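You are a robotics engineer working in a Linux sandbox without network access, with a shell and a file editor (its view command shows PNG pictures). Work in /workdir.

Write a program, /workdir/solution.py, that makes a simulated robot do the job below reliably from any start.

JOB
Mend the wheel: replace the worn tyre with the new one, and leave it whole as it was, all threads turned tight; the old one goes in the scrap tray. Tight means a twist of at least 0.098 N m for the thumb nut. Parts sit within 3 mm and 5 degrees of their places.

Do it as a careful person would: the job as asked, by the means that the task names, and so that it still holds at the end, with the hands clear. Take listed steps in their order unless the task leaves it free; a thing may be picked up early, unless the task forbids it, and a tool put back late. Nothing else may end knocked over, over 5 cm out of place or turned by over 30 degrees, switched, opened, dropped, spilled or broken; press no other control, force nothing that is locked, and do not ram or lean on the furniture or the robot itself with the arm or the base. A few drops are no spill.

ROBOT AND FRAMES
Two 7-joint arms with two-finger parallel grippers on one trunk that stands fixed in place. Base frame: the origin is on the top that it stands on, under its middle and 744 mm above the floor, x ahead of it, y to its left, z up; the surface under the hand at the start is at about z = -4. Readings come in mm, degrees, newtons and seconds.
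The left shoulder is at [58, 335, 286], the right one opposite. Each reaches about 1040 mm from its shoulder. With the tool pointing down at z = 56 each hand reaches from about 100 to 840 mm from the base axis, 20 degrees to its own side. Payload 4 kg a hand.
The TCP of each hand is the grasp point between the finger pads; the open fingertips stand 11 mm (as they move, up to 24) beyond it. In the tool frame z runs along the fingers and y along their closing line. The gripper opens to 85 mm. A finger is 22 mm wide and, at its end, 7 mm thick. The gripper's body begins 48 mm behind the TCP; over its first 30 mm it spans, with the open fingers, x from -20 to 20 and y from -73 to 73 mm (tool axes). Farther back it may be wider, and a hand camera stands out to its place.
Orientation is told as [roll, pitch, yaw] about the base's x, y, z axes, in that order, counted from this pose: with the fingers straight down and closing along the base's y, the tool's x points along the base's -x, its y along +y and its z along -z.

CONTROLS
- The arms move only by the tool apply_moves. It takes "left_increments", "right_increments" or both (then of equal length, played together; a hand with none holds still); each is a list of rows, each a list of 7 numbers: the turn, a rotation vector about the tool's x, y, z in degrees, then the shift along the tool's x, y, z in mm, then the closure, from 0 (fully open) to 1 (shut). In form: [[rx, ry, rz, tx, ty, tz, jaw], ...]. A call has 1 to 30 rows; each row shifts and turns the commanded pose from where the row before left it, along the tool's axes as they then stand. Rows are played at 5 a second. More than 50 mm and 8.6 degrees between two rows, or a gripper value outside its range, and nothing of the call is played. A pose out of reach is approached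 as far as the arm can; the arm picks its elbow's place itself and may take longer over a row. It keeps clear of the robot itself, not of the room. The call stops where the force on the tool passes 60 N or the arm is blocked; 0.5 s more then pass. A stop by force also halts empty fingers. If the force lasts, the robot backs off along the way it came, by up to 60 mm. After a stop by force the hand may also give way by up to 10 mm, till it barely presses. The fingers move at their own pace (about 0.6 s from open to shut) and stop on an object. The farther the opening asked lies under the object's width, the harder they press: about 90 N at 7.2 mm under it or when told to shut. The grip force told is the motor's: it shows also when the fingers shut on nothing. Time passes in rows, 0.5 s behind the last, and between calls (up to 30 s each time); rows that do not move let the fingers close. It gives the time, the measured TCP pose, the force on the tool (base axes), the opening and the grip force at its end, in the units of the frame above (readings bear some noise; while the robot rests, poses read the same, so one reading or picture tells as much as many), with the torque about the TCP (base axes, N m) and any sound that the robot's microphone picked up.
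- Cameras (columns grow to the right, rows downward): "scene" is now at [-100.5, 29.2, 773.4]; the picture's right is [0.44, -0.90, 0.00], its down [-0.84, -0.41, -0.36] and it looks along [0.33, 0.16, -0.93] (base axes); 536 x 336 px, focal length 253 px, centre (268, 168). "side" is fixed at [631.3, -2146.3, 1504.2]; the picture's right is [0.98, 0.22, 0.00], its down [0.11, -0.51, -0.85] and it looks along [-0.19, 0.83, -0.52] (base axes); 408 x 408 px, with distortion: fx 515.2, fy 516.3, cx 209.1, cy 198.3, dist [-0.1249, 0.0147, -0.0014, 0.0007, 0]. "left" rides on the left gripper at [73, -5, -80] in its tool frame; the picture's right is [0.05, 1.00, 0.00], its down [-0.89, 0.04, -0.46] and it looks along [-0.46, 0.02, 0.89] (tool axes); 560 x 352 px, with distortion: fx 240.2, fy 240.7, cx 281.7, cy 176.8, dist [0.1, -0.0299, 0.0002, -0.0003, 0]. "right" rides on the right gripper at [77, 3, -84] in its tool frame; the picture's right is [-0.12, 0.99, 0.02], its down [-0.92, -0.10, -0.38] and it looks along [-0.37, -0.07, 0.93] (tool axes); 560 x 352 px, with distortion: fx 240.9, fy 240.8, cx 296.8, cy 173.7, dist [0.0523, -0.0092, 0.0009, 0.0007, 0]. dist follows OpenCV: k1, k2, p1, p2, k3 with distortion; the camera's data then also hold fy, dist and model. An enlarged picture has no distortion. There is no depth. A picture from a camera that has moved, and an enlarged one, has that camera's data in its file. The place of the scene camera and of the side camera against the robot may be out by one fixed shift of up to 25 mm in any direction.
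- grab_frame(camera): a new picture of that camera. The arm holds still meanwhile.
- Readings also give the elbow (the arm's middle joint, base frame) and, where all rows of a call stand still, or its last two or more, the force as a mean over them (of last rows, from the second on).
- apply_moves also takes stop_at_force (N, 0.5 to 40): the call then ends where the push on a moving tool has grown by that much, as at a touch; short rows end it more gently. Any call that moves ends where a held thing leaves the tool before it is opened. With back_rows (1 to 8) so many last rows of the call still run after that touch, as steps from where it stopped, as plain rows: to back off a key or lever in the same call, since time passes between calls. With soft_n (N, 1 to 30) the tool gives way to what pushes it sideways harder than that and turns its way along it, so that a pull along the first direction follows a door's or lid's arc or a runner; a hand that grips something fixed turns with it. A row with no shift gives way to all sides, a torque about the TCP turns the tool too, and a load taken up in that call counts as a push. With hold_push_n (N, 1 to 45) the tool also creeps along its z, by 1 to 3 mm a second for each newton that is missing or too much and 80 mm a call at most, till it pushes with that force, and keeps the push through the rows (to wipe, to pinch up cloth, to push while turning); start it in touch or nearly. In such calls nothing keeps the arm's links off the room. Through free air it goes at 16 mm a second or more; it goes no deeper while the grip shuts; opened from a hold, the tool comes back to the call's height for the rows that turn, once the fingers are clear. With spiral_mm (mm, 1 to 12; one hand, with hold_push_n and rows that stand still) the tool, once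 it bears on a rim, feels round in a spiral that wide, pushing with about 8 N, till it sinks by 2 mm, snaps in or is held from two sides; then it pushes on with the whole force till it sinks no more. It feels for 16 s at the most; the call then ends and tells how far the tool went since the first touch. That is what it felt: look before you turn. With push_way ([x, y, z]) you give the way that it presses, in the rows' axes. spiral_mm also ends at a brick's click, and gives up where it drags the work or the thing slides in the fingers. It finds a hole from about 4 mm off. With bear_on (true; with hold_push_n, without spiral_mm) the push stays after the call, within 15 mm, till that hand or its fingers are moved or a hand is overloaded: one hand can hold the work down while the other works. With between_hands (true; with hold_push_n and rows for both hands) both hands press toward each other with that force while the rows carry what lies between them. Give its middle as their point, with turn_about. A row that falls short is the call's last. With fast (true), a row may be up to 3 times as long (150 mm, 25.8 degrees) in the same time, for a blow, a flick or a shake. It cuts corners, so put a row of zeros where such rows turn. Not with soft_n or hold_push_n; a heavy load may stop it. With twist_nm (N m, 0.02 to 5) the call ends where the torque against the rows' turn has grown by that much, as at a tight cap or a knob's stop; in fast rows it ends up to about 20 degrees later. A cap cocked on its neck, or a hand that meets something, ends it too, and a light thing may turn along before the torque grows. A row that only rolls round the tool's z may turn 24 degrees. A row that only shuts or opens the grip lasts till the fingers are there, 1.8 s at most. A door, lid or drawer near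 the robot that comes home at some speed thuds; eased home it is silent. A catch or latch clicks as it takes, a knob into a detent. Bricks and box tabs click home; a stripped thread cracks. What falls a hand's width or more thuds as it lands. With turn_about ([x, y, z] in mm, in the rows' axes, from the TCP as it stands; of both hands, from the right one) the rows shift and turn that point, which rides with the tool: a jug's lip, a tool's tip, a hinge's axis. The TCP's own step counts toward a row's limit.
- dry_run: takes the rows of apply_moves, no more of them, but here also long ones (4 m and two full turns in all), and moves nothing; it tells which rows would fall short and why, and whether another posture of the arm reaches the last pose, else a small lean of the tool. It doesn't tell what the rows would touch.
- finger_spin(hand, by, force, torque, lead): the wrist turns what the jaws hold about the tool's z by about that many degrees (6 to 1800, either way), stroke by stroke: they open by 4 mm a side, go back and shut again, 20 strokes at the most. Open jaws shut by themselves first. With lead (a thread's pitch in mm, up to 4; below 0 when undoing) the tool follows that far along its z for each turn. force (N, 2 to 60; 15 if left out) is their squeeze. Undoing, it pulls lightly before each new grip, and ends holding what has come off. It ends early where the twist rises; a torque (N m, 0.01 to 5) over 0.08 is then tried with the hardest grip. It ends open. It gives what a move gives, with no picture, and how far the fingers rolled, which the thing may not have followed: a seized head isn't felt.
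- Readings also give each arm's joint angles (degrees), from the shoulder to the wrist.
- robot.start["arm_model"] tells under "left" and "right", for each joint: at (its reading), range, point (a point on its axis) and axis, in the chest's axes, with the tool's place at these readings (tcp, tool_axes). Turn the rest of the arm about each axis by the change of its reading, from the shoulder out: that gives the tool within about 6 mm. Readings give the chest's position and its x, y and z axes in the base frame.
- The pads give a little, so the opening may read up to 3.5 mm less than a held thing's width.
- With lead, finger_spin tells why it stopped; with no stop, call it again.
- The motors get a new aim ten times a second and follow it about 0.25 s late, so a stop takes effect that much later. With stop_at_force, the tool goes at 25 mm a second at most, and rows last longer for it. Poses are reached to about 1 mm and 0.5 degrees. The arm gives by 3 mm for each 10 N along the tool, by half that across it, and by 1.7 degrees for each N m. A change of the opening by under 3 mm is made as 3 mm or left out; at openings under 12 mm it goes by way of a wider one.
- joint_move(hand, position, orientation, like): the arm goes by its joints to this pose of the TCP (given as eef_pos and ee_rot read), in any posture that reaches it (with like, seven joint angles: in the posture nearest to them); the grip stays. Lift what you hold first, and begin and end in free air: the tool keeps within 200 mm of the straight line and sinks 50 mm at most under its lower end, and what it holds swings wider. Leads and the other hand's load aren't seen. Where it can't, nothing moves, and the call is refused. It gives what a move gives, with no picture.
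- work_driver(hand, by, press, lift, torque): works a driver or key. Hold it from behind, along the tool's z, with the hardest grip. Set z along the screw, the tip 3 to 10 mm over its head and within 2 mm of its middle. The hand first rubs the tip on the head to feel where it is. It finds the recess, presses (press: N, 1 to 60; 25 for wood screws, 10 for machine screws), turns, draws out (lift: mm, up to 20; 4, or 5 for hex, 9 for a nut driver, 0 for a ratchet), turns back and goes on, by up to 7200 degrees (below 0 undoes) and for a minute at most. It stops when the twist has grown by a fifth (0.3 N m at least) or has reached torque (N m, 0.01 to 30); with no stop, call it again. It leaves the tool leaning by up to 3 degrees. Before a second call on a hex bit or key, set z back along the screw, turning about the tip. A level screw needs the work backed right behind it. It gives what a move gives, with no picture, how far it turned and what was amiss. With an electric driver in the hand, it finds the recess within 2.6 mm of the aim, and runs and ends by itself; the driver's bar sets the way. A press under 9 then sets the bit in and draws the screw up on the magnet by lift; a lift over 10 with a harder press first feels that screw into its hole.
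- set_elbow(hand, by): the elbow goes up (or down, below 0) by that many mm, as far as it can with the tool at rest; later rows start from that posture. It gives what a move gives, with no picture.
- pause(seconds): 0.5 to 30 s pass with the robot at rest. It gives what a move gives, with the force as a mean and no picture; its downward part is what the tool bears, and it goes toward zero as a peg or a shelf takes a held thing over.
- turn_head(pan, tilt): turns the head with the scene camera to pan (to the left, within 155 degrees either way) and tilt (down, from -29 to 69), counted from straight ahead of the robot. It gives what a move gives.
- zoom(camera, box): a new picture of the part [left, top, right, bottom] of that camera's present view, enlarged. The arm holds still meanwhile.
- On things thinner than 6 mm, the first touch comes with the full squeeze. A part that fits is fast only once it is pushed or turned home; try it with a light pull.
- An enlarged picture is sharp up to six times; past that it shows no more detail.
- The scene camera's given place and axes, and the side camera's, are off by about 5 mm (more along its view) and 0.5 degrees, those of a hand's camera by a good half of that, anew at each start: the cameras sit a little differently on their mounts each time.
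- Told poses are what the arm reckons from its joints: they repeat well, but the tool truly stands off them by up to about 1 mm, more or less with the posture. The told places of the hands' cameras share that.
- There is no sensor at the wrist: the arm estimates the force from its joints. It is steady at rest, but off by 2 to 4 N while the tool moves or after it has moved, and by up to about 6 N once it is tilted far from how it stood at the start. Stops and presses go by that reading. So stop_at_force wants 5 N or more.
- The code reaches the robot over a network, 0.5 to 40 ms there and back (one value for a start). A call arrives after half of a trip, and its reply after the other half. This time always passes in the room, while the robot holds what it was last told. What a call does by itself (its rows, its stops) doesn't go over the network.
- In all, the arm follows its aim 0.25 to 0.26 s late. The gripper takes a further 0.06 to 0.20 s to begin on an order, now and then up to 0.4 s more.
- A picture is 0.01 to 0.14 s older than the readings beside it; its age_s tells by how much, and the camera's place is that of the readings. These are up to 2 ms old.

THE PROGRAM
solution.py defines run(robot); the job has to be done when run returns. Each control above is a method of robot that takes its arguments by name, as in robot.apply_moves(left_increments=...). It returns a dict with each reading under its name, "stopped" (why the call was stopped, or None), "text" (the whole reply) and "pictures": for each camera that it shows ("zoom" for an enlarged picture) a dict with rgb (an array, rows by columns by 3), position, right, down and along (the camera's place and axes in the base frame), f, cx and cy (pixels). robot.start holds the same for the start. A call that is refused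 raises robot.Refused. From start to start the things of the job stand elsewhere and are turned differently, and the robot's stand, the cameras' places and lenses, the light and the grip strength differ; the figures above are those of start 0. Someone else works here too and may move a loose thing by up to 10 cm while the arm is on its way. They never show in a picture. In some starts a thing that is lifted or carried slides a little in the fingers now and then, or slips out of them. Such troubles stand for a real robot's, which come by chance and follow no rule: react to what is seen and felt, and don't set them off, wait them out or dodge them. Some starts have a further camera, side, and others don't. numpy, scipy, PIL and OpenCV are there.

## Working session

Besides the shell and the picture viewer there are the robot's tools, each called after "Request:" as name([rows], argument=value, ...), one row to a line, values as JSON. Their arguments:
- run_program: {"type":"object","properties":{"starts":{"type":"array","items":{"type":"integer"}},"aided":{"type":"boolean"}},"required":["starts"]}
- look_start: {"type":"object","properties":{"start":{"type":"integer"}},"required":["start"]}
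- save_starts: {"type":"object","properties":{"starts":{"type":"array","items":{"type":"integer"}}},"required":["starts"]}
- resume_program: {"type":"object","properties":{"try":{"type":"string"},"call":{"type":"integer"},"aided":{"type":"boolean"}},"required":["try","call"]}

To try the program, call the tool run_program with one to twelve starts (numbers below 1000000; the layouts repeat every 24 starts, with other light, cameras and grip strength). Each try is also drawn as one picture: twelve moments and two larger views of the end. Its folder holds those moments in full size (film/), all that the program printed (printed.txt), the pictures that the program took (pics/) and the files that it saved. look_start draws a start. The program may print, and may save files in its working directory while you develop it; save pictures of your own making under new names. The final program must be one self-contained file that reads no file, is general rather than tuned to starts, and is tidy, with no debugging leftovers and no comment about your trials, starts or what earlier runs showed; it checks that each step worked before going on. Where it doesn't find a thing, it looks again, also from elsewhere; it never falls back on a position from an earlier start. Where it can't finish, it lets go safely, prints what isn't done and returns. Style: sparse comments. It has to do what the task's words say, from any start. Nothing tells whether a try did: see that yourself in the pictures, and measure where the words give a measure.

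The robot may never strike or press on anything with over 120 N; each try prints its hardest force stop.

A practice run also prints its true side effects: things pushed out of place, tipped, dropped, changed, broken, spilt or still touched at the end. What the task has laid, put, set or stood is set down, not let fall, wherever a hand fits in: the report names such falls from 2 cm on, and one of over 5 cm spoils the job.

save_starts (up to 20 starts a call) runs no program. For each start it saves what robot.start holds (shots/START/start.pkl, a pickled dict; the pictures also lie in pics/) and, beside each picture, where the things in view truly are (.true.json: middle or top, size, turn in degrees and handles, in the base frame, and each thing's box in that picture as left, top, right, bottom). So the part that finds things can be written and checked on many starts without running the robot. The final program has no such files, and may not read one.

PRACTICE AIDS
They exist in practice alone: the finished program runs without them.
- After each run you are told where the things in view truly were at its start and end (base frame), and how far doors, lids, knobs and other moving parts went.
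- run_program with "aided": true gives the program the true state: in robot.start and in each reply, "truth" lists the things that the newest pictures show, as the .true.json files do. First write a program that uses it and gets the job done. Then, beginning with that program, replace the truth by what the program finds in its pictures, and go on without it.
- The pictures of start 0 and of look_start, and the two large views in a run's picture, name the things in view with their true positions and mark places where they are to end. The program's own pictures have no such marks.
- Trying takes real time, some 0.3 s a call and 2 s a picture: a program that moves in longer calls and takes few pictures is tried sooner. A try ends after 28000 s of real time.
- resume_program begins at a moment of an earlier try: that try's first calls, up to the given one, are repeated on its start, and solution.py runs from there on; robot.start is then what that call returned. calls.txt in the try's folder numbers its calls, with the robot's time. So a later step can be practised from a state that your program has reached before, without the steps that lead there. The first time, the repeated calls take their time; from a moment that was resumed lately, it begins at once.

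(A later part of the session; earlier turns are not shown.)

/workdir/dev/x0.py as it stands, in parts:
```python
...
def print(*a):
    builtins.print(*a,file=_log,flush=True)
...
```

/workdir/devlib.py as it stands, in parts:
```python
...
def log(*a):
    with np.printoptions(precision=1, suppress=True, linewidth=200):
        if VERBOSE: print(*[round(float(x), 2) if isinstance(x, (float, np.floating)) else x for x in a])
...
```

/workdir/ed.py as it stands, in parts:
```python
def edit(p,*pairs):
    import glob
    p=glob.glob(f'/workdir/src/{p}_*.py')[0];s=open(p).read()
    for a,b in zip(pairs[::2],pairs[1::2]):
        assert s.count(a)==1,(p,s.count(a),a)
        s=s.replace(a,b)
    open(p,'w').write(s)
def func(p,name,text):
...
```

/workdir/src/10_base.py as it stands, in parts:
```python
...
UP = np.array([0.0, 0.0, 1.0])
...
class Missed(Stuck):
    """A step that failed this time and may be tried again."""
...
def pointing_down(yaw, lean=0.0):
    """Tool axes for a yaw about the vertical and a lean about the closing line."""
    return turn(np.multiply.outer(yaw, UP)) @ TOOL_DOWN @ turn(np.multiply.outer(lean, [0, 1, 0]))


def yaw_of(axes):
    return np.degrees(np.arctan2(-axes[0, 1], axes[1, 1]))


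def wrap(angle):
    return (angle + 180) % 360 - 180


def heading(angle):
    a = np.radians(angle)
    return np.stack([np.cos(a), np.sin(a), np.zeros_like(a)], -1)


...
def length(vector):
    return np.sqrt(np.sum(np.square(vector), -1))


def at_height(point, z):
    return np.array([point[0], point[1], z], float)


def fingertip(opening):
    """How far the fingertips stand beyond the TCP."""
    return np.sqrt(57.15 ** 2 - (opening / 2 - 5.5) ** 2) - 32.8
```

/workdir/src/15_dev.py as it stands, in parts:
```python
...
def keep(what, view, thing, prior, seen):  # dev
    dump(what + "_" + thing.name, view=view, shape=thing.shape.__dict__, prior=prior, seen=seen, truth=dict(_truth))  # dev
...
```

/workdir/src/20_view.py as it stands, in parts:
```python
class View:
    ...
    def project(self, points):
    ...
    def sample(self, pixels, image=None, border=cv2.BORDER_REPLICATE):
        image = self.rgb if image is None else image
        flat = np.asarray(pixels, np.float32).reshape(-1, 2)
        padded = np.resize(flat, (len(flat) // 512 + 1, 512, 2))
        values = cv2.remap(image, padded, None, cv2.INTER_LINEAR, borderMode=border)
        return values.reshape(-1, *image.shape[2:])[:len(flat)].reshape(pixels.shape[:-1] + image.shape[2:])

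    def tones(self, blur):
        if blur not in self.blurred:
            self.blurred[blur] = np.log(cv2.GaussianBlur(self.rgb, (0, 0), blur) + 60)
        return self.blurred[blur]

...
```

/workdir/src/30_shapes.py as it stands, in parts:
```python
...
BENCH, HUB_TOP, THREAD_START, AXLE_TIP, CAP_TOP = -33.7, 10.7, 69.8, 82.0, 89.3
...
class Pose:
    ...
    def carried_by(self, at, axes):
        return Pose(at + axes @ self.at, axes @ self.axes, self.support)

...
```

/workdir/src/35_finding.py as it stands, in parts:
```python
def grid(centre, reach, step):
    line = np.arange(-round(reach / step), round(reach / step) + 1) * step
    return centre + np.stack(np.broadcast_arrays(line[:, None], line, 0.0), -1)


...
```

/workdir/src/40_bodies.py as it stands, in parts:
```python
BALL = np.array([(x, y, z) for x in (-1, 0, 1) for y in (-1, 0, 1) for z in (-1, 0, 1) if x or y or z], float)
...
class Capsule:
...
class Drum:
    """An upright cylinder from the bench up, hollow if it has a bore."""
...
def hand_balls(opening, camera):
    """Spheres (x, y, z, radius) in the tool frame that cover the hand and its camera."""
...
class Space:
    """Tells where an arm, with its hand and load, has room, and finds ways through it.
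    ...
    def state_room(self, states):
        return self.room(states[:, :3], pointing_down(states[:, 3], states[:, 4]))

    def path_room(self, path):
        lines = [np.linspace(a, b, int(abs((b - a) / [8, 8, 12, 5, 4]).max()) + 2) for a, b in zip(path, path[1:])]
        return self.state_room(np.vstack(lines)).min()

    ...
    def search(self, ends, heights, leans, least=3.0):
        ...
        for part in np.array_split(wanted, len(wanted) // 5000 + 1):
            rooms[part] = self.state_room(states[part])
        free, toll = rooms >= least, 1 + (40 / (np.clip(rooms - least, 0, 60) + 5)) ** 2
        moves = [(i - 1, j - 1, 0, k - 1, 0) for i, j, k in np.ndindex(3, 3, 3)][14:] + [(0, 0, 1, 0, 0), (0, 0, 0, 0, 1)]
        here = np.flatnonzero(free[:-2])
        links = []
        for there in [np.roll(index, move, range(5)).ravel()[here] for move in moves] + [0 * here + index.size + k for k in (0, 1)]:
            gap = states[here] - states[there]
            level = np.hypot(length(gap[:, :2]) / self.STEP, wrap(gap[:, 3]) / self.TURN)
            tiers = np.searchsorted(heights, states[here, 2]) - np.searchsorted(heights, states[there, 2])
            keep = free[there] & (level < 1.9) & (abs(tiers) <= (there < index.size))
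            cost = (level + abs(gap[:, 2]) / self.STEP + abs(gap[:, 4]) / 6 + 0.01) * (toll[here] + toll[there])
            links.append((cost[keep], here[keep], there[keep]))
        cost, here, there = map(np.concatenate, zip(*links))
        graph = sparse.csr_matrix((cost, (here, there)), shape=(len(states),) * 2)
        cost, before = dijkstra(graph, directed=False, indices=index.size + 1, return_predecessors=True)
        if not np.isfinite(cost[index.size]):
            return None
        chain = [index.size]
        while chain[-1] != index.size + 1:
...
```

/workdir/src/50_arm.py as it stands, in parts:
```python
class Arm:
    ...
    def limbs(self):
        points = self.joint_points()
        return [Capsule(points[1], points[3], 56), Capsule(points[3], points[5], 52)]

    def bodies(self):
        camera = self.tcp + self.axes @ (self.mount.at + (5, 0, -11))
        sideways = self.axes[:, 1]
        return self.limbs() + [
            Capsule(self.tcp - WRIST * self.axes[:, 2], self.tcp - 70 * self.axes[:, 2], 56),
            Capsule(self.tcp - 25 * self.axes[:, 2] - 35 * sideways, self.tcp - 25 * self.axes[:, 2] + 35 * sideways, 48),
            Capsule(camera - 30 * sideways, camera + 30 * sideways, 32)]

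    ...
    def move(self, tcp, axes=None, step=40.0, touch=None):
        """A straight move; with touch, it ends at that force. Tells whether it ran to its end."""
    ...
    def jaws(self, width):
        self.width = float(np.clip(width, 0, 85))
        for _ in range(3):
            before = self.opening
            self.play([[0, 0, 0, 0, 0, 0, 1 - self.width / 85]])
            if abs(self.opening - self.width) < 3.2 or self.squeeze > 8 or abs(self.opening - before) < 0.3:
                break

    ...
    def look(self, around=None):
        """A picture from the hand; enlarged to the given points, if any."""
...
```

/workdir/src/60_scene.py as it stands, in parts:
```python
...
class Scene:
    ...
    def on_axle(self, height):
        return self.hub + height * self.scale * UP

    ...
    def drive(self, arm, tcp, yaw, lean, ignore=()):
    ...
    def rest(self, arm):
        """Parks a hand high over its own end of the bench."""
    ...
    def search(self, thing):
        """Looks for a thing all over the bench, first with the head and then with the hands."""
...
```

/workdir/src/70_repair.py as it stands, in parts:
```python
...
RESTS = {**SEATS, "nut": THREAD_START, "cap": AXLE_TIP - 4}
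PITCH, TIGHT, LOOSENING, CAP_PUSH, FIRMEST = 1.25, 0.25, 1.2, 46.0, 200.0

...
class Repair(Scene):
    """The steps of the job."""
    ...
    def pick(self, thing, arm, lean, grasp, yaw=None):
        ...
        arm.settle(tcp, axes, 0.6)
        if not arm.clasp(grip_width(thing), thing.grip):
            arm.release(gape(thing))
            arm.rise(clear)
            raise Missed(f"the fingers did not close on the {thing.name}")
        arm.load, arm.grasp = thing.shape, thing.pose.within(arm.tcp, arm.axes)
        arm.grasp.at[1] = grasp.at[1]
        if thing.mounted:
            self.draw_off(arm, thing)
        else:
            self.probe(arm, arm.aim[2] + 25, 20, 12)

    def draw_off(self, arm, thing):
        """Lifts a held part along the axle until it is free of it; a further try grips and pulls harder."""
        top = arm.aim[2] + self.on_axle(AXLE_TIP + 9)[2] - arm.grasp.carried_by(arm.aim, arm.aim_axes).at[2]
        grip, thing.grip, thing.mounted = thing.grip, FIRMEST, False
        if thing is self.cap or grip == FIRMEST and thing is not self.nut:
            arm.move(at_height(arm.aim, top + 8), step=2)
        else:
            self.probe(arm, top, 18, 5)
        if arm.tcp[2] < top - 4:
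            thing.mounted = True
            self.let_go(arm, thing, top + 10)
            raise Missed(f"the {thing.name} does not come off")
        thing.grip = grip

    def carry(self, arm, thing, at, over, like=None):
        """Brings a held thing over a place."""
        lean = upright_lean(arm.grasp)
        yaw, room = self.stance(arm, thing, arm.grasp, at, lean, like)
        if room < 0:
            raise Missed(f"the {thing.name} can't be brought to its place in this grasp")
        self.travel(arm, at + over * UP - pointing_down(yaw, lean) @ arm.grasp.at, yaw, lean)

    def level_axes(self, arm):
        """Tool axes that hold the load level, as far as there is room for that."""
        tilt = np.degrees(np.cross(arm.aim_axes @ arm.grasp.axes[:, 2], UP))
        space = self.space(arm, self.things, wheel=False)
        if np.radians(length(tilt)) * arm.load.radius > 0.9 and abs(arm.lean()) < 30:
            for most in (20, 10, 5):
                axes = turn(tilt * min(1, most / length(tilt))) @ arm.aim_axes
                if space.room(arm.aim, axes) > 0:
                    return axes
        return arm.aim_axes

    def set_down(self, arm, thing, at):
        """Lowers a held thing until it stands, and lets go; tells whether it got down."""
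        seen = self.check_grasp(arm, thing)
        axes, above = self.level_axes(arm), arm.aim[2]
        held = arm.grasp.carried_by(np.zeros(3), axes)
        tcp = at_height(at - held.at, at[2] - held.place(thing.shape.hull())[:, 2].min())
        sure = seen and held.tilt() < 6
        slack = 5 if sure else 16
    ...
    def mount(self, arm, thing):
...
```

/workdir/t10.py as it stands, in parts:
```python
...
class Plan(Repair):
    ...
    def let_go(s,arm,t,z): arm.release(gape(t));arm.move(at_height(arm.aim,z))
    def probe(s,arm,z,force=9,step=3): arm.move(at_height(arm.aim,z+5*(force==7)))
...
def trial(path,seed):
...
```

```bash
cd /workdir && cat ed.py && python3 - <<'E'
from ed import *
func(70,'draw_off','''    def draw_off(self, arm, thing):
        """Lifts a held part along the axle until it is free of it; a further try grips and pulls harder."""
        top = arm.aim[2] + self.on_axle(AXLE_TIP + 9)[2] - arm.grasp.carried_by(arm.aim, arm.aim_axes).at[2]
        grip, thing.grip, thing.mounted = thing.grip, FIRMEST, False
        if thing.kind == "tyre" and not self.part_from_hub(arm):
            thing.last_yaw = yaw_of(arm.axes) + 100
        elif thing is self.cap or grip == FIRMEST and thing is not self.nut:
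            arm.move(at_height(arm.aim, top + 8), step=2)
        else:
            self.probe(arm, top, 18, 5)
        if arm.tcp[2] < top - 4:
            thing.mounted = True
            self.let_go(arm, thing, top + 10)
            raise Missed(f"the {thing.name} does not come off")
        thing.grip = grip

    def hub_is_down(self, arm):
        """Looks for the dark gap where the axle leaves the inner rim, at the height of that rim's seat."""
        foot = self.on_axle(HUB_TOP)
        view, points = arm.look(foot + 30 * BALL), grid(foot, 12, 1.0)
        light, r = view.sample(view.project(points), view.tones(1.5))[..., 2], length(points - foot)
        log("hub gap", np.percentile(light[r < 12], 60) - np.percentile(light[r < 5.5], 8))  # dev
        return np.percentile(light[r < 12], 60) - np.percentile(light[r < 5.5], 8) > 0.12

    def holding_pose(self, holder, lifter):
        """A pose (TCP, yaw, lean) in which shut fingers reach the hub past the tyre and the hand that lifts it."""
        swings, yaws, leans = map(np.ravel, np.meshgrid(np.arange(0.0, 360, 20), np.arange(0.0, 360, 10), (-38, -30, -22, 22, 30, 38)))
        axes, balls = pointing_down(yaws, leans), hand_balls(0, holder.mount.at)
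        tcp = self.on_axle(HUB_TOP) + 22 * heading(swings) + 11 * abs(axes[:, 2, :1]) * UP - fingertip(0) * axes[..., 2]
        space = self.space(holder, balls=balls, wheel=False, other=False)
        space.limb_bodies += lifter.bodies()
        space.bodies += lifter.limbs() + [Drum(self.hub, 1, self.on_axle(AXLE_TIP)[2]),
                                          Drum(self.hub, 75 * self.scale, self.on_axle(25)[2] + PARTING, 55 * self.scale)]
        for *centre, radius in hand_balls(lifter.opening, lifter.mount.at):
            centre = lifter.tcp + lifter.axes @ centre
            space.bodies.append(Capsule(centre, centre + PARTING * UP, radius))
        room = np.min([space.room(tcp - back * axes[..., 2], axes) for back in (0, 25, 50, 75)]
                      + [self.space(holder, balls=balls).room(tcp - 100 * axes[..., 2], axes)], 0)
        best = np.argmax(room)
        log("holding pose", room[best], tcp[best], yaws[best], leans[best])  # dev
        if room[best] < 2:
            raise Missed("the other hand can't reach the inner rim")
        return tcp[best], yaws[best], leans[best]

    def part_from_hub(self, arm):
        """Lifts a tyre off the inner rim, which the other hand holds down if it comes along; tells whether they parted."""
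        seat = arm.aim[2]
        self.probe(arm, seat + PARTING, 18, 5)
        if self.hub_is_down(arm):
            return True
        self.probe(arm, seat)
        holder = self.helper if arm is self.fitter else self.fitter
        try:
            tcp, yaw, lean = self.holding_pose(holder, arm)
            way = pointing_down(yaw, lean)[:, 2]
            holder.jaws(0)
            self.resting.discard(holder)
            self.drive(holder, tcp - 100 * way, yaw, lean)
        except Missed:
            self.rest(holder)
            return False
        try:
            if holder.move(tcp - 8 * way, step=8, touch=12):
                self.probe(holder, tcp[2] - 12, 12, 1.5)
                self.probe(arm, seat + PARTING, 30, 2)
        finally:
            holder.move(tcp - 8 * way if holder.tcp[2] < tcp[2] + 8 else holder.aim, step=4)
            holder.move(tcp - 100 * way, step=12)
            self.rest(holder)
        if self.hub_is_down(arm):
            return True
        self.probe(arm, seat)
        return False
''')
edit(70,'PITCH, TIGHT, LOOSENING, CAP_PUSH, FIRMEST = 1.25, 0.25, 1.2, 46.0, 200.0','PITCH, TIGHT, LOOSENING, CAP_PUSH, FIRMEST, PARTING = 1.25, 0.25, 1.2, 46.0, 200.0, 17.0')
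E
cat > t13.py <<'E'
from t10 import *
import t10
t10.VERBOSE=False
def hd(s,arm):
    s.n=getattr(s,'n',0)+1
    return s.n%2==0 and s.ok
_hp=Repair.holding_pose
def hp(s,h,l):
    import devlib
    old=devlib.log;devlib.log=lambda *a:print('   ',*a)
    s.ok=False
    try: r=_hp(s,h,l);s.ok=True;return r
    except Missed: s.n=0;raise
    finally: devlib.log=old
Plan.hub_is_down=hd;Plan.holding_pose=hp
for s in sys.argv[1:]:
    f=sorted(glob.glob(f'runs/*_start{s}/state01.pkl.gz'))
    if f: trial(f[-1],0)
E
timeout 550 python3 t13.py 20 0 1 2 3 4 5 6 7 8 9 10 2>&1 | cut -c1-200 & timeout 550 python3 t13.py 11 12 13 14 15 16 17 18 19 21 > /tmp/o2 2>&1; wait; cut -c1-200 /tmp/o2
```

```text
def edit(p,*pairs):
    import glob
    p=glob.glob(f'/workdir/src/{p}_*.py')[0];s=open(p).read()
    for a,b in zip(pairs[::2],pairs[1::2]):
        assert s.count(a)==1,(p,s.count(a),a)
        s=s.replace(a,b)
    open(p,'w').write(s)
def func(p,name,text):
    "replaces a whole function or method"
    import glob,re
    p=glob.glob(f'/workdir/src/{p}_*.py')[0];L=open(p).read().split('\n')
    i=[k for k,l in enumerate(L) if re.match(r' *(def|class) '+name+r'[(:]',l)];assert len(i)==1,(name,i);i=i[0]
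    ind=len(L[i])-len(L[i].lstrip());j=i+1
    while j<len(L) and (not L[j].strip() or len(L[j])-len(L[j].lstrip())>ind): j+=1
    while not L[j-1].strip(): j-=1
    new=text.strip('\n').split('\n') if text else []
    if not text: i-=1+(ind==0)
    open(p,'w').write('\n'.join(L[:i]+new+L[j:]))
    holding pose -5.637838 [ 156.02 -176.85   60.05] 330.0 -30
    holding pose 0.08601517 [ 197.98 -194.23   59.44] 130.0 -38
    holding pose -0.004121864 [ 154.58 -205.63   60.05] 300.0 -30
    holding pose -1.8656696 [ 171.96 -225.59   59.44] 140.0 -38
    holding pose 0.08601517 [ 188.24 -221.01   59.44] 10.0 38
    holding pose 0.08601517 [ 197.98 -194.23   59.44] 130.0 -38
20 0  FAIL the left arm found no way to its work 38 s; slowest 4.7 tight [-99, -99] w:l0 the worn tyre does not come off w:l0 the worn tyre does not come off w:l0 the worn tyre does not come off w:l-1
    holding pose -0.3176461 [104.5  198.57  63.25] 30.0 -38
    holding pose -0.3176461 [104.5  198.57  63.25] 30.0 -38
    holding pose -1.6143261 [152.05 185.89  63.95] 190.0 -22
    holding pose -0.14935228 [106.03 166.77  63.86] 340.0 -30
    holding pose -0.3176461 [104.5  198.57  63.25] 30.0 -38
    holding pose -0.14935228 [129.39 205.99  63.86] 180.0 -30
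    holding pose -0.14935228 [136.3  201.87  63.86] 160.0 -30
0 0  FAIL the right arm found no way to its work 38 s; slowest 4.6 tight [-99, -99] w:r0 the worn tyre does not come off w:r0 the worn tyre does not come off w:r0 the worn tyre does not come off w:r-2
    holding pose 1.6844225 [ 22.69 141.63  59.52] 20.0 -22
    holding pose 1.6844225 [ 22.69 141.63  59.52] 20.0 -22
    holding pose 1.6844225 [ 75.61 132.3   59.52] 140.0 -22
    holding pose 1.6844225 [ 22.69 141.63  59.52] 20.0 -22
    holding pose 1.6844225 [ 22.69 141.63  59.52] 20.0 -22
    holding pose 1.6844225 [ 75.61 132.3   59.52] 140.0 -22
    holding pose 1.6844225 [ 22.69 141.63  59.52] 20.0 -22
    holding pose 1.6844225 [ 22.69 141.63  59.52] 20.0 -22
    holding pose 1.6844225 [ 75.61 132.3   59.52] 140.0 -22
    holding pose 1.6844225 [ 22.69 141.63  59.52] 20.0 -22
    holding pose 1.6844225 [ 22.69 141.63  59.52] 20.0 -22
    holding pose 1.6844225 [ 75.61 132.3   59.52] 140.0 -22
1 0  FAIL the worn tyre does not come off 14 s; slowest 1.5 tight [9, 9] w:r0 the worn tyre does not come off w:r0 the worn tyre does not come off w:r0 the worn tyre does not come off w:r-12
    holding pose -0.004121864 [139.35 152.33  64.71] 20.0 -30
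    holding pose 1.6383508 [185.51 134.78  64.8 ] 180.0 -22
    holding pose -0.004121864 [139.35 152.33  64.71] 20.0 -30
    holding pose -3.874163 [121.96 125.16  64.71] 10.0 -30
    holding pose 1.6383508 [123.47 134.78  64.8 ] 0.0 -22
    holding pose 0.6339489 [126.   122.74  64.8 ] 210.0 22
    holding pose 1.6383508 [123.47 134.78  64.8 ] 0.0 -22
    holding pose 1.6383508 [123.47 134.78  64.8 ] 0.0 -22
    holding pose 1.6383508 [170.   107.91  64.8 ] 120.0 -22
    holding pose -1.9626154 [149.   158.45  64.1 ] 220.0 -38
    holding pose -1.9626154 [149.   158.45  64.1 ] 220.0 -38
    holding pose -0.004121864 [139.35 152.33  64.71] 20.0 -30
2 0  FAIL the worn tyre does not come off 20 s; slowest 1.1 tight [9, 9] w:r0 the worn tyre does not come off w:r0 the worn tyre does not come off w:r0 the worn tyre does not come off w:r-12
    holding pose -0.004121864 [103.25 173.61  68.12] 340.0 -30
    holding pose -0.004121864 [103.25 173.61  68.12] 340.0 -30
    holding pose -0.004121864 [103.25 173.61  68.12] 340.0 -30
    holding pose -0.004121864 [103.25 173.61  68.12] 340.0 -30
    holding pose -0.004121864 [103.25 173.61  68.12] 340.0 -30
    holding pose -0.004121864 [103.25 173.61  68.12] 340.0 -30
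    holding pose -0.004121864 [103.25 173.61  68.12] 340.0 -30
    holding pose -0.004121864 [103.25 173.61  68.12] 340.0 -30
    holding pose -0.004121864 [103.25 173.61  68.12] 340.0 -30
    holding pose -0.004121864 [103.25 173.61  68.12] 340.0 -30
    holding pose -0.47092125 [ 87.37 191.16  68.21] 0.0 -22
    holding pose -0.47092125 [ 87.37 191.16  68.21] 0.0 -22
3 0  FAIL the worn tyre does not come off 68 s; slowest 2.5 tight [9, 9] w:l-22 the worn tyre does not come off w:l-22 the worn tyre does not come off w:l-22 the worn tyre does not come off w:l-22
    holding pose -1.0071405 [  92.79 -108.03   63.55] 10.0 -38
    holding pose -0.77734643 [ 111.79 -105.46   64.16] 180.0 -30
    holding pose -0.77734643 [  95.35 -105.46   64.16] 0.0 -30
    holding pose -0.94362825 [  88.43 -144.67   64.16] 340.0 -30
    holding pose -0.6035445 [  90.86 -107.02   64.26] 10.0 -22
    holding pose -0.77734643 [  95.35 -105.46   64.16] 0.0 -30
    holding pose -0.6035445 [  90.86 -107.02   64.26] 10.0 -22
    holding pose -0.77734643 [ 111.79 -105.46   64.16] 180.0 -30
    holding pose -0.77734643 [  95.35 -105.46   64.16] 0.0 -30
    holding pose -1.0071405 [  92.79 -108.03   63.55] 10.0 -38
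    holding pose -0.77734643 [  95.35 -105.46   64.16] 0.0 -30
    holding pose -0.77734643 [  95.35 -105.46   64.16] 0.0 -30
4 0  FAIL the worn tyre does not come off 17 s; slowest 0.8 tight [9, 9] w:l0 the worn tyre does not come off w:l0 the worn tyre does not come off w:l0 the worn tyre does not come off w:l-12
    holding pose -0.7371965 [ 249.63 -288.42   65.76] 320.0 -22
    holding pose -0.7371965 [ 249.63 -288.42   65.76] 320.0 -22
    holding pose -7.75918 [ 303.09 -315.09   65.05] 30.0 38
    holding pose -4.943681 [ 247.32 -286.48   65.66] 320.0 -30
    holding pose -0.1504243 [ 258.75 -290.41   65.66] 240.0 -30
    holding pose -6.97119 [ 249.56 -320.     65.05] 330.0 -38
    holding pose -12.331311 [ 295.71 -323.3    65.66] 200.0 -30
    holding pose -7.75918 [ 303.09 -315.09   65.05] 30.0 38
    holding pose -7.75918 [ 303.09 -315.09   65.05] 30.0 38
    holding pose -0.1504243 [ 250.63 -304.03   65.66] 280.0 -30
    holding pose -0.1504243 [ 250.52 -312.07   65.66] 300.0 -30
    holding pose -0.1504243 [ 253.17 -319.67   65.66] 320.0 -30
5 0  FAIL the worn tyre does not come off 12 s; slowest 2.6 tight [9, 9] w:r0 the worn tyre does not come off w:r0 the worn tyre does not come off w:r-22 the worn tyre does not come off w:r-22
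    holding pose -4.0983925 [177.13 -63.77  58.4 ] 200.0 -22
    holding pose -2.1998467 [135.14 -96.05  58.4 ] 0.0 -22
    holding pose -0.004121864 [ 157.2  -110.4    58.31] 140.0 -30
    holding pose 0.0048243487 [185.36 -96.21  57.7 ] 230.0 -38
    holding pose 0.0048243487 [148.17 -74.27  57.7 ] 30.0 -38
    holding pose -0.46471295 [ 188.6  -108.46   58.4 ] 140.0 -22
    holding pose 0.0048243487 [148.17 -74.27  57.7 ] 30.0 -38
    holding pose 0.0048243487 [148.17 -74.27  57.7 ] 30.0 -38
    holding pose -8.363143 [168.09 -60.24  58.31] 130.0 30
    holding pose -2.1998467 [135.14 -96.05  58.4 ] 0.0 -22
    holding pose -2.1998467 [135.14 -96.05  58.4 ] 0.0 -22
    holding pose -2.1998467 [135.14 -96.05  58.4 ] 0.0 -22
6 0  FAIL the worn tyre does not come off 33 s; slowest 2.3 tight [9, 9] w:l0 the worn tyre does not come off w:l0 the worn tyre does not come off w:l0 the worn tyre does not come off w:l-12
    holding pose -0.35586715 [172.2   20.95  63.05] 200.0 -30
    holding pose -5.8682075 [167.89  23.95  63.14] 330.0 -22
    holding pose -4.243028 [175.97  22.63  63.14] 320.0 -22
    holding pose -5.8682075 [167.89  23.95  63.14] 330.0 -22
    holding pose -0.98291147 [175.07 -25.79  63.14] 30.0 -22
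    holding pose -0.35586715 [172.2   20.95  63.05] 200.0 -30
    holding pose -0.35586715 [172.2   20.95  63.05] 200.0 -30
    holding pose -2.9201014 [169.91 -30.8   63.14] 50.0 -22
    holding pose -4.2438397 [175.97  22.63  63.14] 320.0 -22
    holding pose -9.424769 [166.17  30.8   62.44] 310.0 -38
    holding pose -5.552422 [175.97  22.63  63.14] 320.0 -22
    holding pose -0.9249806 [187.4  -29.09  63.14] 120.0 -22
7 0  FAIL the worn tyre does not come off 21 s; slowest 1.9 tight [9, 9] w:l0 the worn tyre does not come off w:l0 the worn tyre does not come off w:l0 the worn tyre does not come off w:l-12
    holding pose -0.39271754 [134.41 150.2   62.62] 20.0 -30
    holding pose -0.39271754 [134.41 150.2   62.62] 20.0 -30
    holding pose -0.39271754 [142.94 195.04  62.62] 180.0 -30
    holding pose -3.1075711 [130.71 194.93  62.01] 210.0 -38
8 0  FAIL the right arm found no way to its work 41 s; slowest 4.8 tight [-99, -99] w:r0 the worn tyre does not come off w:r0 the worn tyre does not come off w:r0 the worn tyre does not come off w:r-1
    holding pose -0.57756364 [  58.55 -195.64   61.93] 20.0 -22
    holding pose -0.004121864 [ 107.93 -173.71   61.84] 140.0 -30
    holding pose -0.004121864 [ 107.93 -173.71   61.84] 140.0 -30
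    holding pose -0.57756364 [  58.55 -195.64   61.93] 20.0 -22
    holding pose -0.004121864 [ 107.93 -173.71   61.84] 140.0 -30
    holding pose -0.004121864 [ 107.93 -173.71   61.84] 140.0 -30
    holding pose -0.004121864 [ 107.93 -173.71   61.84] 140.0 -30
    holding pose -0.004121864 [ 107.93 -173.71   61.84] 140.0 -30
    holding pose -0.57756364 [  58.55 -195.64   61.93] 20.0 -22
    holding pose -0.004121864 [ 107.93 -173.71   61.84] 140.0 -30
    holding pose -0.57756364 [  58.55 -195.64   61.93] 20.0 -22
    holding pose -0.12885815 [  91.31 -206.65   61.23] 170.0 -38
9 0  FAIL the worn tyre does not come off 65 s; slowest 2.4 tight [9, 9] w:r-22 the worn tyre does not come off w:r-22 the worn tyre does not come off w:r-22 the worn tyre does not come off w:r-22
    holding pose 0.31776533 [ 98.59 117.87  61.46] 120.0 -22
    holding pose 0.31776533 [ 53.92 134.13  61.46] 20.0 -22
    holding pose 0.31776533 [ 59.31 164.68  61.46] 320.0 -22
    holding pose 0.31776533 [ 59.31 164.68  61.46] 320.0 -22
    holding pose 0.31776533 [ 59.31 164.68  61.46] 320.0 -22
    holding pose 0.31776533 [ 59.31 164.68  61.46] 320.0 -22
    holding pose 0.31776533 [ 98.59 117.87  61.46] 120.0 -22
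    holding pose 0.31776533 [ 59.31 164.68  61.46] 320.0 -22
    holding pose 0.31776533 [ 98.59 117.87  61.46] 120.0 -22
    holding pose 0.31776533 [ 59.31 164.68  61.46] 320.0 -22
    holding pose 0.31776533 [ 59.31 164.68  61.46] 320.0 -22
    holding pose 0.31776533 [ 53.92 134.13  61.46] 20.0 -22
10 0  FAIL the worn tyre does not come off 63 s; slowest 2.1 tight [9, 9] w:r-22 the worn tyre does not come off w:r-22 the worn tyre does not come off w:l-22 the worn tyre does not come off w:l-12
    holding pose 0.08601517 [ 196.89 -151.19   64.38] 130.0 -38
    holding pose -0.25232407 [ 191.49 -141.33   64.99] 160.0 -30
    holding pose 0.08601517 [ 172.75 -180.51   64.38] 10.0 -38
    holding pose 0.08601517 [ 196.89 -151.19   64.38] 130.0 -38
    holding pose 0.08601517 [ 172.75 -180.51   64.38] 10.0 -38
    holding pose 0.08601517 [ 196.89 -151.19   64.38] 130.0 -38
    holding pose 0.08601517 [ 179.96 -180.51   64.38] 170.0 -38
    holding pose -0.9566177 [ 207.24 -160.45   65.08] 170.0 -22
    holding pose -0.004121864 [ 176.04 -135.71   64.99] 340.0 -30
    holding pose 0.08601517 [ 196.89 -151.19   64.38] 130.0 -38
    holding pose 0.08601517 [ 172.75 -180.51   64.38] 10.0 -38
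    holding pose 0.08601517 [ 196.89 -151.19   64.38] 130.0 -38
11 0  FAIL the worn tyre does not come off 24 s; slowest 2.4 tight [8, 9] w:l0 the worn tyre does not come off w:l0 the worn tyre does not come off w:r-22 the worn tyre does not come off w:l-12
    holding pose 0.7601324 [ 129.49 -167.14   67.32] 0.0 -22
    holding pose 0.7601324 [ 189.67 -177.75   67.32] 160.0 -22
    holding pose 0.7601324 [ 129.49 -167.14   67.32] 0.0 -22
    holding pose 0.7601324 [ 189.67 -177.75   67.32] 160.0 -22
    holding pose 0.7601324 [ 129.49 -167.14   67.32] 0.0 -22
    holding pose 0.7601324 [ 129.49 -167.14   67.32] 0.0 -22
    holding pose 0.7601324 [ 129.49 -167.14   67.32] 0.0 -22
    holding pose 0.7601324 [ 189.67 -177.75   67.32] 160.0 -22
    holding pose -0.36449125 [ 152.48 -190.9    67.23] 10.0 -30
    holding pose 0.7601324 [ 189.67 -177.75   67.32] 160.0 -22
    holding pose 0.7601324 [ 129.49 -167.14   67.32] 0.0 -22
    holding pose 0.7601324 [ 191.54 -167.14   67.32] 180.0 -22
12 0  FAIL the worn tyre does not come off 61 s; slowest 2.5 tight [9, 9] w:r-12 the worn tyre does not come off w:r-12 the worn tyre does not come off w:r-22 the worn tyre does not come off w:r-12
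    holding pose -1.5442685 [157.83 -71.05  67.06] 10.0 -22
    holding pose -0.6427752 [186.05 -74.69  67.06] 120.0 -22
    holding pose -0.6427752 [186.05 -74.69  67.06] 120.0 -22
    holding pose -0.20633411 [191.07 -40.13  66.36] 130.0 -38
    holding pose -0.047405053 [170.22 -70.99  66.97] 20.0 -30
    holding pose -0.047405053 [178.76 -26.16  66.97] 180.0 -30
    holding pose -0.6427752 [186.05 -20.95  67.06] 240.0 -22
    holding pose -0.047405053 [170.22 -70.99  66.97] 20.0 -30
    holding pose -0.6427752 [199.69 -37.21  67.06] 200.0 -22
    holding pose -1.5442685 [157.83 -71.05  67.06] 10.0 -22
    holding pose -5.631789 [162.5  -71.58  66.97] 10.0 -30
    holding pose -0.6427752 [186.05 -74.69  67.06] 120.0 -22
13 0  FAIL the worn tyre does not come off 18 s; slowest 1.9 tight [9, 9] w:l0 the worn tyre does not come off w:l0 the worn tyre does not come off w:l0 the worn tyre does not come off w:l-12
    holding pose 0.039687116 [165.58  76.37  61.44] 140.0 -22
    holding pose 1.5619271 [157.33  69.44  61.44] 120.0 -22
    holding pose -0.06395477 [112.12 103.83  61.44] 0.0 -22
    holding pose -3.2916365 [164.86  77.26  61.35] 180.0 -30
    holding pose 1.5619271 [118.05 116.25  61.44] 320.0 -22
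    holding pose 1.5619271 [172.84  96.31  61.44] 180.0 -22
    holding pose 1.5619271 [118.05 116.25  61.44] 320.0 -22
    holding pose 1.5619271 [112.66 106.92  61.44] 340.0 -22
    holding pose -0.06395477 [112.12 103.83  61.44] 0.0 -22
    holding pose 1.5619271 [165.58  76.37  61.44] 140.0 -22
    holding pose -0.06395477 [112.12 103.83  61.44] 0.0 -22
    holding pose 1.5619271 [165.58  76.37  61.44] 140.0 -22
14 0  FAIL the worn tyre does not come off 18 s; slowest 1.8 tight [9, 9] w:r0 the worn tyre does not come off w:r0 the worn tyre does not come off w:r0 the worn tyre does not come off w:r-12
    holding pose -0.13723826 [192.03 198.93  65.94] 0.0 -30
    holding pose -0.13723826 [192.03 198.93  65.94] 0.0 -30
    holding pose -0.13723826 [192.03 198.93  65.94] 0.0 -30
    holding pose -4.9335866 [168.26 208.96  65.94] 20.0 -30
    holding pose -0.13723826 [192.03 198.93  65.94] 0.0 -30
    holding pose -0.13723826 [192.03 198.93  65.94] 0.0 -30
    holding pose -0.13723826 [192.03 198.93  65.94] 0.0 -30
    holding pose -0.13723826 [192.03 198.93  65.94] 0.0 -30
    holding pose -5.60647 [234.11 222.69  65.94] 190.0 -30
    holding pose -0.13723826 [192.03 198.93  65.94] 0.0 -30
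    holding pose -0.13723826 [192.03 198.93  65.94] 0.0 -30
    holding pose -1.6036985 [169.37 219.03  66.03] 10.0 -22
15 0  FAIL the worn tyre does not come off 30 s; slowest 2.4 tight [8, 9] w:l-12 the worn tyre does not come off w:l-12 the worn tyre does not come off w:l-22 the worn tyre does not come off w:l-22
    holding pose -0.004121864 [171.9  208.58  60.04] 60.0 -30
    holding pose -4.955739 [198.79 183.31  59.43] 30.0 -38
    holding pose 0.1792178 [218.54 184.92  60.13] 140.0 -22
    holding pose 0.1792178 [218.54 224.8   60.13] 220.0 -22
    holding pose 0.1792178 [163.75 204.86  60.13] 0.0 -22
    holding pose -0.004121864 [202.4  182.98  60.04] 40.0 -30
    holding pose 0.1792178 [163.75 204.86  60.13] 0.0 -22
    holding pose 0.1792178 [163.75 204.86  60.13] 0.0 -22
    holding pose 0.1792178 [223.93 194.25  60.13] 160.0 -22
    holding pose -0.004121864 [171.9  208.58  60.04] 60.0 -30
    holding pose -3.8023207 [187.45 230.36  59.43] 230.0 -38
    holding pose 0.044052716 [205.92 185.98  59.43] 50.0 -38
16 0  FAIL the worn tyre does not come off 19 s; slowest 1.5 tight [9, 9] w:r0 the worn tyre does not come off w:r0 the worn tyre does not come off w:r0 the worn tyre does not come off w:r-12
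    holding pose 1.6770966 [  46.03 -165.29   68.08] 20.0 -22
    holding pose 1.6770966 [  46.03 -165.29   68.08] 20.0 -22
    holding pose 1.7054611 [  94.66 -191.86   68.08] 160.0 -22
    holding pose 1.6770966 [  46.03 -165.29   68.08] 20.0 -22
    holding pose 1.7054611 [  94.66 -191.86   68.08] 160.0 -22
    holding pose 1.6770966 [  41.75 -172.91   68.08] 40.0 -22
    holding pose 1.7054611 [  94.66 -191.86   68.08] 160.0 -22
    holding pose 1.7054611 [  94.66 -191.86   68.08] 160.0 -22
    holding pose 1.6770966 [  46.03 -165.29   68.08] 20.0 -22
    holding pose 1.7054611 [  94.66 -191.86   68.08] 160.0 -22
    holding pose 1.6770966 [  46.03 -165.29   68.08] 20.0 -22
    holding pose 0.7527274 [  37.02 -193.29   68.08] 30.0 -22
17 0  FAIL the worn tyre does not come off 77 s; slowest 6.1 tight [8, 9] w:r-22 the worn tyre does not come off w:r-22 the worn tyre does not come off w:r-22 the worn tyre does not come off w:r-22
    holding pose -0.11070942 [129.67 168.95  65.7 ] 40.0 -22
    holding pose 0.08601517 [164.21 207.98  64.99] 170.0 -38
    holding pose -0.004121864 [130.56 192.6   65.6 ] 60.0 -30
    holding pose -0.004121864 [130.56 192.6   65.6 ] 60.0 -30
    holding pose -0.50754684 [122.41 188.89  65.7 ] 0.0 -22
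    holding pose -0.004121864 [130.56 192.6   65.6 ] 60.0 -30
    holding pose 0.08601517 [164.21 207.98  64.99] 170.0 -38
    holding pose 0.08601517 [157.03 210.51  64.99] 10.0 38
    holding pose -0.004121864 [138.29 206.43  65.6 ] 20.0 -30
    holding pose 0.08601517 [170.09 203.14  64.99] 150.0 -38
    holding pose -0.11070942 [129.67 168.95  65.7 ] 40.0 -22
    holding pose -0.004121864 [130.56 192.6   65.6 ] 60.0 -30
18 0  FAIL the worn tyre does not come off 29 s; slowest 2.3 tight [9, 9] w:r0 the worn tyre does not come off w:r0 the worn tyre does not come off w:r0 the worn tyre does not come off w:r-22
    holding pose 0.08601517 [139.67 137.65  61.63] 10.0 -38
    holding pose 0.08601517 [139.67 137.65  61.63] 10.0 -38
    holding pose 0.9712465 [167.03 139.33  62.33] 140.0 -22
    holding pose -0.80776256 [125.52 175.87  61.63] 20.0 -38
19 0  FAIL the right arm found no way to its work 41 s; slowest 4.8 tight [-99, -99] w:r0 the worn tyre does not come off w:r0 the worn tyre does not come off w:r0 the worn tyre does not come off w:r-
    holding pose 1.3033612 [ 116.36 -189.3    64.31] 0.0 -22
    holding pose 0.08601517 [ 150.98 -210.93   63.61] 170.0 -38
    holding pose 0.08601517 [ 150.98 -210.93   63.61] 170.0 -38
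    holding pose 1.3033612 [ 171.15 -209.24   64.31] 140.0 -22
    holding pose 1.3033612 [ 116.36 -189.3    64.31] 0.0 -22
    holding pose 1.3033612 [ 116.36 -189.3    64.31] 0.0 -22
    holding pose 1.3033612 [ 116.36 -189.3    64.31] 0.0 -22
    holding pose 1.3033612 [ 171.15 -209.24   64.31] 140.0 -22
    holding pose 1.3033612 [ 171.15 -209.24   64.31] 140.0 -22
    holding pose 1.3033612 [ 116.36 -189.3    64.31] 0.0 -22
    holding pose 1.3033612 [ 116.36 -189.3    64.31] 0.0 -22
    holding pose 1.3033612 [ 116.36 -189.3    64.31] 0.0 -22
21 0  FAIL the worn tyre does not come off 62 s; slowest 2.5 tight [9, 9] w:r-12 the worn tyre does not come off w:r-12 the worn tyre does not come off w:r-12 the worn tyre does not come off w:r-22
```

```bash
cd /workdir && cat > t13.py <<'E'
from t10 import *
import t10,devlib
t10.VERBOSE=os.environ.get('V')
def hd(s,arm):
    s.n=getattr(s,'n',0)+1
    return s.n%2==0 and s.ok
_hp=Repair.holding_pose
def hp(s,h,l):
    old=devlib.log;devlib.log=lambda *a:print('(%.1f %d)'%(a[1],a[4]),end=' ')
    s.ok=False
    try:
        r=_hp(s,h,l)
        if os.environ.get('NO'): raise Missed('x')
        s.ok=True;return r
    except Missed: s.n=0;raise
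    finally: devlib.log=old
Plan.hub_is_down=hd;Plan.holding_pose=hp
for s in sys.argv[1:]:
    f=sorted(glob.glob(f'runs/*_start{s}/state01.pkl.gz'))
    if f: trial(f[-1],0)
E
V=1 timeout 550 python3 t13.py 19 2>&1 | tr -s ' ' | grep -B7 -A8 -m1 none | cut -c1-220
```

```text
(1.0 -22) route left [ 270. 694. 337. -120. 0.] [ 270. 694. 337. -120. 0.] [ 270. 694. 337. -120. 0.]
TROUBLE the worn tyre does not come off
route right [ 91. 126. 161. -58. 0.] [ 265. -115. 161. -58. 0.] [ 265. -115. 142. -58. 0.]
hold worn tyre right -12.0 [ 3.01 61.5 38.02] True
route right [ 265. -115. 142. -58. -12.] [192. 122. 142. 57. -12.] [192. 122. 141. 57. -12.]
(-0.8 -38) route left [ 270. 694. 337. -120. 0.] [ 270. 694. 337. -120. 0.] [ 270. 694. 337. -120. 0.]
TROUBLE the worn tyre does not come off
route right none [ 265.27 -114.81 142.19] 87.33832674573432 0.0
TROUBLE the right arm found no way to its work
route right none [ 265.27 -114.81 142.19] 87.33832674573432 0.0
TROUBLE the right arm found no way to its work
route right none [ 265.27 -114.81 142.19] 87.33832674573432 0.0
TROUBLE the right arm found no way to its work
route right none [ 265.27 -114.81 142.19] 87.33832674573432 0.0
TROUBLE the right arm found no way to its work
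route right none [ 265.27 -114.81 142.19] 87.33832674573432 0.0
```

```bash
cd /workdir && python3 - <<'E'
from ed import *
edit(40,'''            level = np.hypot(length(gap[:, :2]) / self.STEP, wrap(gap[:, 3]) / self.TURN)
''','''            turns = abs(wrap(gap[:, 3])) / self.TURN
            level = np.hypot(length(gap[:, :2]) / self.STEP, turns)
''','keep = free[there] & (level < 1.9) &','keep = free[there] & (level < 1.9) & (turns < 1.2) &')
edit(70,'''        swings, yaws, leans = map(np.ravel, np.meshgrid(np.arange(0.0, 360, 20), np.arange(0.0, 360, 10), (-38, -30, -22, 22, 30, 38)))
''','''        swings, yaws, leans = map(np.ravel, np.meshgrid(np.arange(0.0, 360, 15), np.arange(0.0, 360, 10), np.linspace(-35, 35, 11)))
''','''[Drum(self.hub, 1, self.on_axle(AXLE_TIP)[2]),
                                          Drum(self.hub, 75 * self.scale, self.on_axle(25)[2] + PARTING, 55 * self.scale)]''',
'''[Drum(self.hub, 0, self.on_axle(AXLE_TIP)[2]),
                                          Drum(self.hub, 75 * self.scale, self.on_axle(31)[2], 57 * self.scale)]''',
'22 * heading(swings)','24 * heading(swings)','room[best] < 2:','room[best] < 3:')
E
(timeout 550 python3 t13.py 20 0 1 2 3 4 5 6 7 8 9 10 2>&1 | sed 's/the worn tyre does not come off/NO/g' | cut -c1-170) & timeout 550 python3 t13.py 11 12 13 14 15 16 17 18 19 21 > /tmp/o2 2>&1; wait; sed 's/the worn tyre does not come off/NO/g' /tmp/o2 | cut -c1-170
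```

```text
(2.1 -35) (8.1 -21) 20 0  ok 8 s; slowest 1.8 tight [9, 9] w:l0 NO w:l0 n:r-12
(4.7 -35) 0 0  ok 25 s; slowest 5.8 tight [-99, 7] w:r0 NO w:r0 n:l-12
(8.2 -21) 1 0  ok 15 s; slowest 6.0 tight [-99, 9] w:r0 NO w:r0 n:r-22
(3.0 -28) (8.9 -21) 2 0  ok 9 s; slowest 1.4 tight [9, 9] w:r0 NO w:r0 n:r0
(11.0 -7) 3 0  ok 23 s; slowest 2.5 tight [9, 9] w:l-22 n:r0
(5.6 -21) 4 0  ok 23 s; slowest 6.4 tight [4, 4] w:l0 n:l0
(5.1 -28) 5 0  ok 11 s; slowest 1.5 tight [9, 9] w:r0 n:l0
(-2.8 -28) (1.5 -35) (7.5 -21) 6 0  ok 26 s; slowest 2.4 tight [9, 9] w:l0 NO w:l0 NO w:l0 n:l-22
(6.3 -21) 7 0  ok 8 s; slowest 1.8 tight [6, 9] w:l0 n:l0
(4.7 -28) 8 0  ok 9 s; slowest 5.3 tight [-99, 9] w:r0 NO w:r0 n:r-22
(10.6 -14) 9 0  ok 23 s; slowest 4.2 tight [8, 9] w:r-22 n:l0
(12.9 -7) 10 0  ok 20 s; slowest 2.0 tight [9, 9] w:r-22 n:l-12
(8.1 -21) 11 0  ok 7 s; slowest 1.3 tight [8, 8] w:l0 n:l0
(11.3 -14) 12 0  ok 17 s; slowest 2.3 tight [9, 9] w:r-12 n:l0
(0.7 -21) (4.3 -28) 13 0  ok 8 s; slowest 1.4 tight [9, 9] w:l0 NO w:l0 n:l-12
(2.1 -21) (8.9 -21) 14 0  ok 15 s; slowest 2.2 tight [9, 9] w:r0 NO w:r0 n:l-22
(10.0 -14) 15 0  ok 17 s; slowest 2.5 tight [9, 9] w:l-12 n:r0
(5.8 -28) 16 0  ok 20 s; slowest 6.5 tight [-99, 9] w:r0 NO w:r0 n:l-12
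(12.0 -14) 17 0  ok 28 s; slowest 6.4 tight [9, 9] w:r-22 n:l0
(6.1 -28) 18 0  ok 18 s; slowest 6.0 tight [-99, 9] w:r0 NO w:r0 n:l-12
(4.4 -35) 19 0  ok 25 s; slowest 6.4 tight [-99, -99] w:r0 NO w:r0 n:r-22 the right arm found no way to its work n:r-22 the right arm found no way to its work
(10.1 -14) 21 0  ok 17 s; slowest 2.1 tight [9, 9] w:r-12 n:l0
```

```bash
cd /workdir && cat > t13.py <<'E'
from t10 import *
import t10,devlib
t10.VERBOSE=os.environ.get('V')
Plan.ok=False
Plan.hub_is_down=lambda s,arm:s.ok
_pr=Plan.probe
def pr(s,arm,z,force=9,step=3):
    if force==30: s.ok=True
    _pr(s,arm,z,force,step)
Plan.probe=pr
_hp=Repair.holding_pose
def hp(s,h,l):
    old=devlib.log;devlib.log=lambda *a:print('(%.1f %d)'%(a[1],a[4]),end=' ')
    try: return _hp(s,h,l)
    finally: devlib.log=old
Plan.holding_pose=hp
if __name__=='__main__':
  for s in sys.argv[1:]:
    f=sorted(glob.glob(f'runs/*_start{s}/state01.pkl.gz'))
    if f: trial(f[-1],0)
E
cat > t14.py <<'E'
from t13 import *
_r=Space.route
def rr(s,a,b,l):
    r=_r(s,a,b,l)
    if r is None:
        e=np.array([a,b],float);print('\nFAIL',e.round(),np.round(l),s.state_room(e))
        for h,le in ((l[:3],np.unique(e[:,4])),(l,np.union1d(e[:,4],[0]))):
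            st=s.search(e,np.unique(h),le)
            if st is None: print(None);continue
            for u,v in zip(st,st[1:]):
                if s.path_room(np.array([u,v]))<2: print(u,v,s.path_room(np.array([u,v])))
        sys.exit()
    return r
Space.route=rr
trial(sorted(glob.glob(f'runs/*_start{sys.argv[1]}/state01.pkl.gz'))[-1],0)
E
for s in 0 1 8 16 18 19; do python3 t14.py $s | tr -s ' '; done
```

```text
(4.7 -35) 
FAIL [[ 270. 694. 339. -120. 0.]
 [ 48. 170. 145. 30. -35.]] [339. 145. 165. 240. 345.] [48.04 9. ]
[-104. 256. 164.78 -72. -35. ] [-104. 256. 164.78 -72. 0. ] -37.017494
[-104. 256. 164.78 -72. -35. ] [-104. 256. 164.78 -72. 0. ] -37.017494
(8.2 -21) 
FAIL [[-210. 652. 339. -50. 0.]
 [ -15. 138. 153. 10. -21.]] [339. 153. 158. 233. 338.] [48.19 34.44]
None
None
(4.7 -28) 
FAIL [[ 270. 693. 339. -120. 0.]
 [ 86. 130. 151. 20. -28.]] [339. 151. 164. 239. 344.] [47.8 9. ]
[-104. 256. 338.89 -90. -28. ] [-104. 256. 338.89 -90. 0. ] -39.38874
[-104. 256. 238.8 -90. -28. ] [-104. 256. 238.8 -90. 0. ] -39.38874
(5.8 -28) 
FAIL [[ 270. 694. 339. -120. 0.]
 [ 142. 161. 148. 60. -28.]] [339. 148. 160. 235. 340.] [47.9 26.66]
[-104. 256. 338.76 -90. -28. ] [-104. 256. 338.76 -90. 0. ] -39.38874
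[-104. 256. 234.92 -90. -28. ] [-104. 256. 234.92 -90. 0. ] -39.38874
(6.1 -28) 
FAIL [[ 270. 694. 339. -120. 0.]
 [ 95. 156. 154. 50. -28.]] [339. 154. 166. 241. 346.] [48.03 11.89]
[-104. 256. 338.71 -90. -28. ] [-104. 256. 338.71 -90. 0. ] -39.38874
[-104. 256. 240.81 -90. -28. ] [-104. 256. 240.81 -90. 0. ] -39.38874
(4.4 -35) 
FAIL [[ 270. 694. 339. -120. 0.]
 [ 79. 124. 144. 10. -35.]] [339. 144. 161. 236. 341.] [47.94 15.75]
[-104. 256. 161.27 -72. -35. ] [-104. 256. 161.27 -72. 0. ] -37.017494
[-104. 256. 161.27 -72. -35. ] [-104. 256. 161.27 -72. 0. ] -37.017494
```

```bash
cd /workdir && python3 - <<'E'
from ed import *
edit(40,'''            cost = (level + abs(gap[:, 2])''','''            leaning = np.flatnonzero(keep & (gap[:, 4] != 0))
            for part in np.array_split(leaning, len(leaning) // 5000 + 1) if len(leaning) else ():
                keep[part] = self.state_room(states[here[part]] - gap[part] * [0, 0, 0, 0, 0.5]) >= least
            cost = (level + abs(gap[:, 2])''')
edit(70,'np.linspace(-35, 35, 11)','np.linspace(-28, 28, 9)','room[best] < 3:','room[best] < 5:')
E
(timeout 550 python3 t13.py 20 0 1 2 3 4 5 6 7 8 9 10 2>&1 | sed 's/the worn tyre does not come off/NO/g' | cut -c1-170) & timeout 550 python3 t13.py 11 12 13 14 15 16 17 18 19 21 > /tmp/o2 2>&1; wait; sed 's/the worn tyre does not come off/NO/g' /tmp/o2 | cut -c1-170
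```

```text
(-7.3 -28) (8.1 -21) 20 0  ok 7 s; slowest 1.6 tight [9, 9] w:l0 NO w:l0 n:r-12
(3.6 -28) (3.6 -28) (5.1 -28) 0 0  ok 20 s; slowest 2.7 tight [7, 8] w:r0 NO w:r0 NO w:r0 n:l-12
(8.2 -21) (8.5 -21) (8.5 -21) 1 0  ok 33 s; slowest 7.6 tight [-99, -99] w:r0 NO w:r0 NO w:r0 n:r-22
(3.0 -28) (8.9 -21) 2 0  ok 8 s; slowest 1.3 tight [9, 9] w:r0 NO w:r0 n:r0
(11.0 -7) 3 0  ok 24 s; slowest 3.0 tight [9, 9] w:l-22 n:r0
(5.6 -21) 4 0  ok 26 s; slowest 8.4 tight [4, 4] w:l0 n:l0
(5.1 -28) 5 0  ok 11 s; slowest 1.6 tight [9, 9] w:r0 n:l0
(-2.8 -28) (-0.3 -28) (7.5 -21) 6 0  ok 29 s; slowest 3.1 tight [9, 9] w:l0 NO w:l0 NO w:l0 n:l-22
(6.3 -21) 7 0  ok 9 s; slowest 2.4 tight [6, 9] w:l0 n:l0
(4.7 -28) (4.7 -28) (7.3 -21) 8 0  ok 7 s; slowest 1.3 tight [9, 9] w:r0 NO w:r0 NO w:r0 n:r-22
(10.6 -14) 9 0  ok 28 s; slowest 5.7 tight [8, 9] w:r-22 n:l0
(12.9 -7) 10 0  ok 26 s; slowest 2.9 tight [9, 9] w:r-22 n:l-12
(8.1 -21) 11 0  ok 6 s; slowest 1.1 tight [8, 8] w:l0 n:l0
(11.3 -14) 12 0  ok 18 s; slowest 2.9 tight [9, 9] w:r-12 n:l0
(0.7 -21) (4.3 -28) (4.6 -28) (7.2 -21) 13 0  ok 9 s; slowest 1.3 tight [9, 9] w:l0 NO w:l0 NO w:l0 NO w:l-12
(2.1 -21) (8.9 -21) 14 0  ok 14 s; slowest 2.5 tight [9, 9] w:r0 NO w:r0 n:l-22
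(10.0 -14) 15 0  ok 17 s; slowest 3.2 tight [9, 9] w:l-12 n:r0
(5.8 -28) (-8.4 -28) (8.2 -21) 16 0  ok 25 s; slowest 7.2 tight [-99, 9] w:r0 NO w:r0 NO w:r0 n:l-12
(12.0 -14) 17 0  ok 30 s; slowest 7.5 tight [9, 9] w:r-22 n:l0
(6.1 -28) (7.7 -21) 18 0  ok 20 s; slowest 6.8 tight [-99, 9] w:r0 NO w:r0 n:l-12
(2.9 -28) (2.9 -28) (8.6 -21) 19 0  ok 30 s; slowest 9.0 tight [-99, -99] w:r0 NO w:r0 NO w:r0 n:r-22 the right arm found no way to its work
(10.1 -14) 21 0  ok 19 s; slowest 3.1 tight [9, 9] w:r-12 n:l0
```

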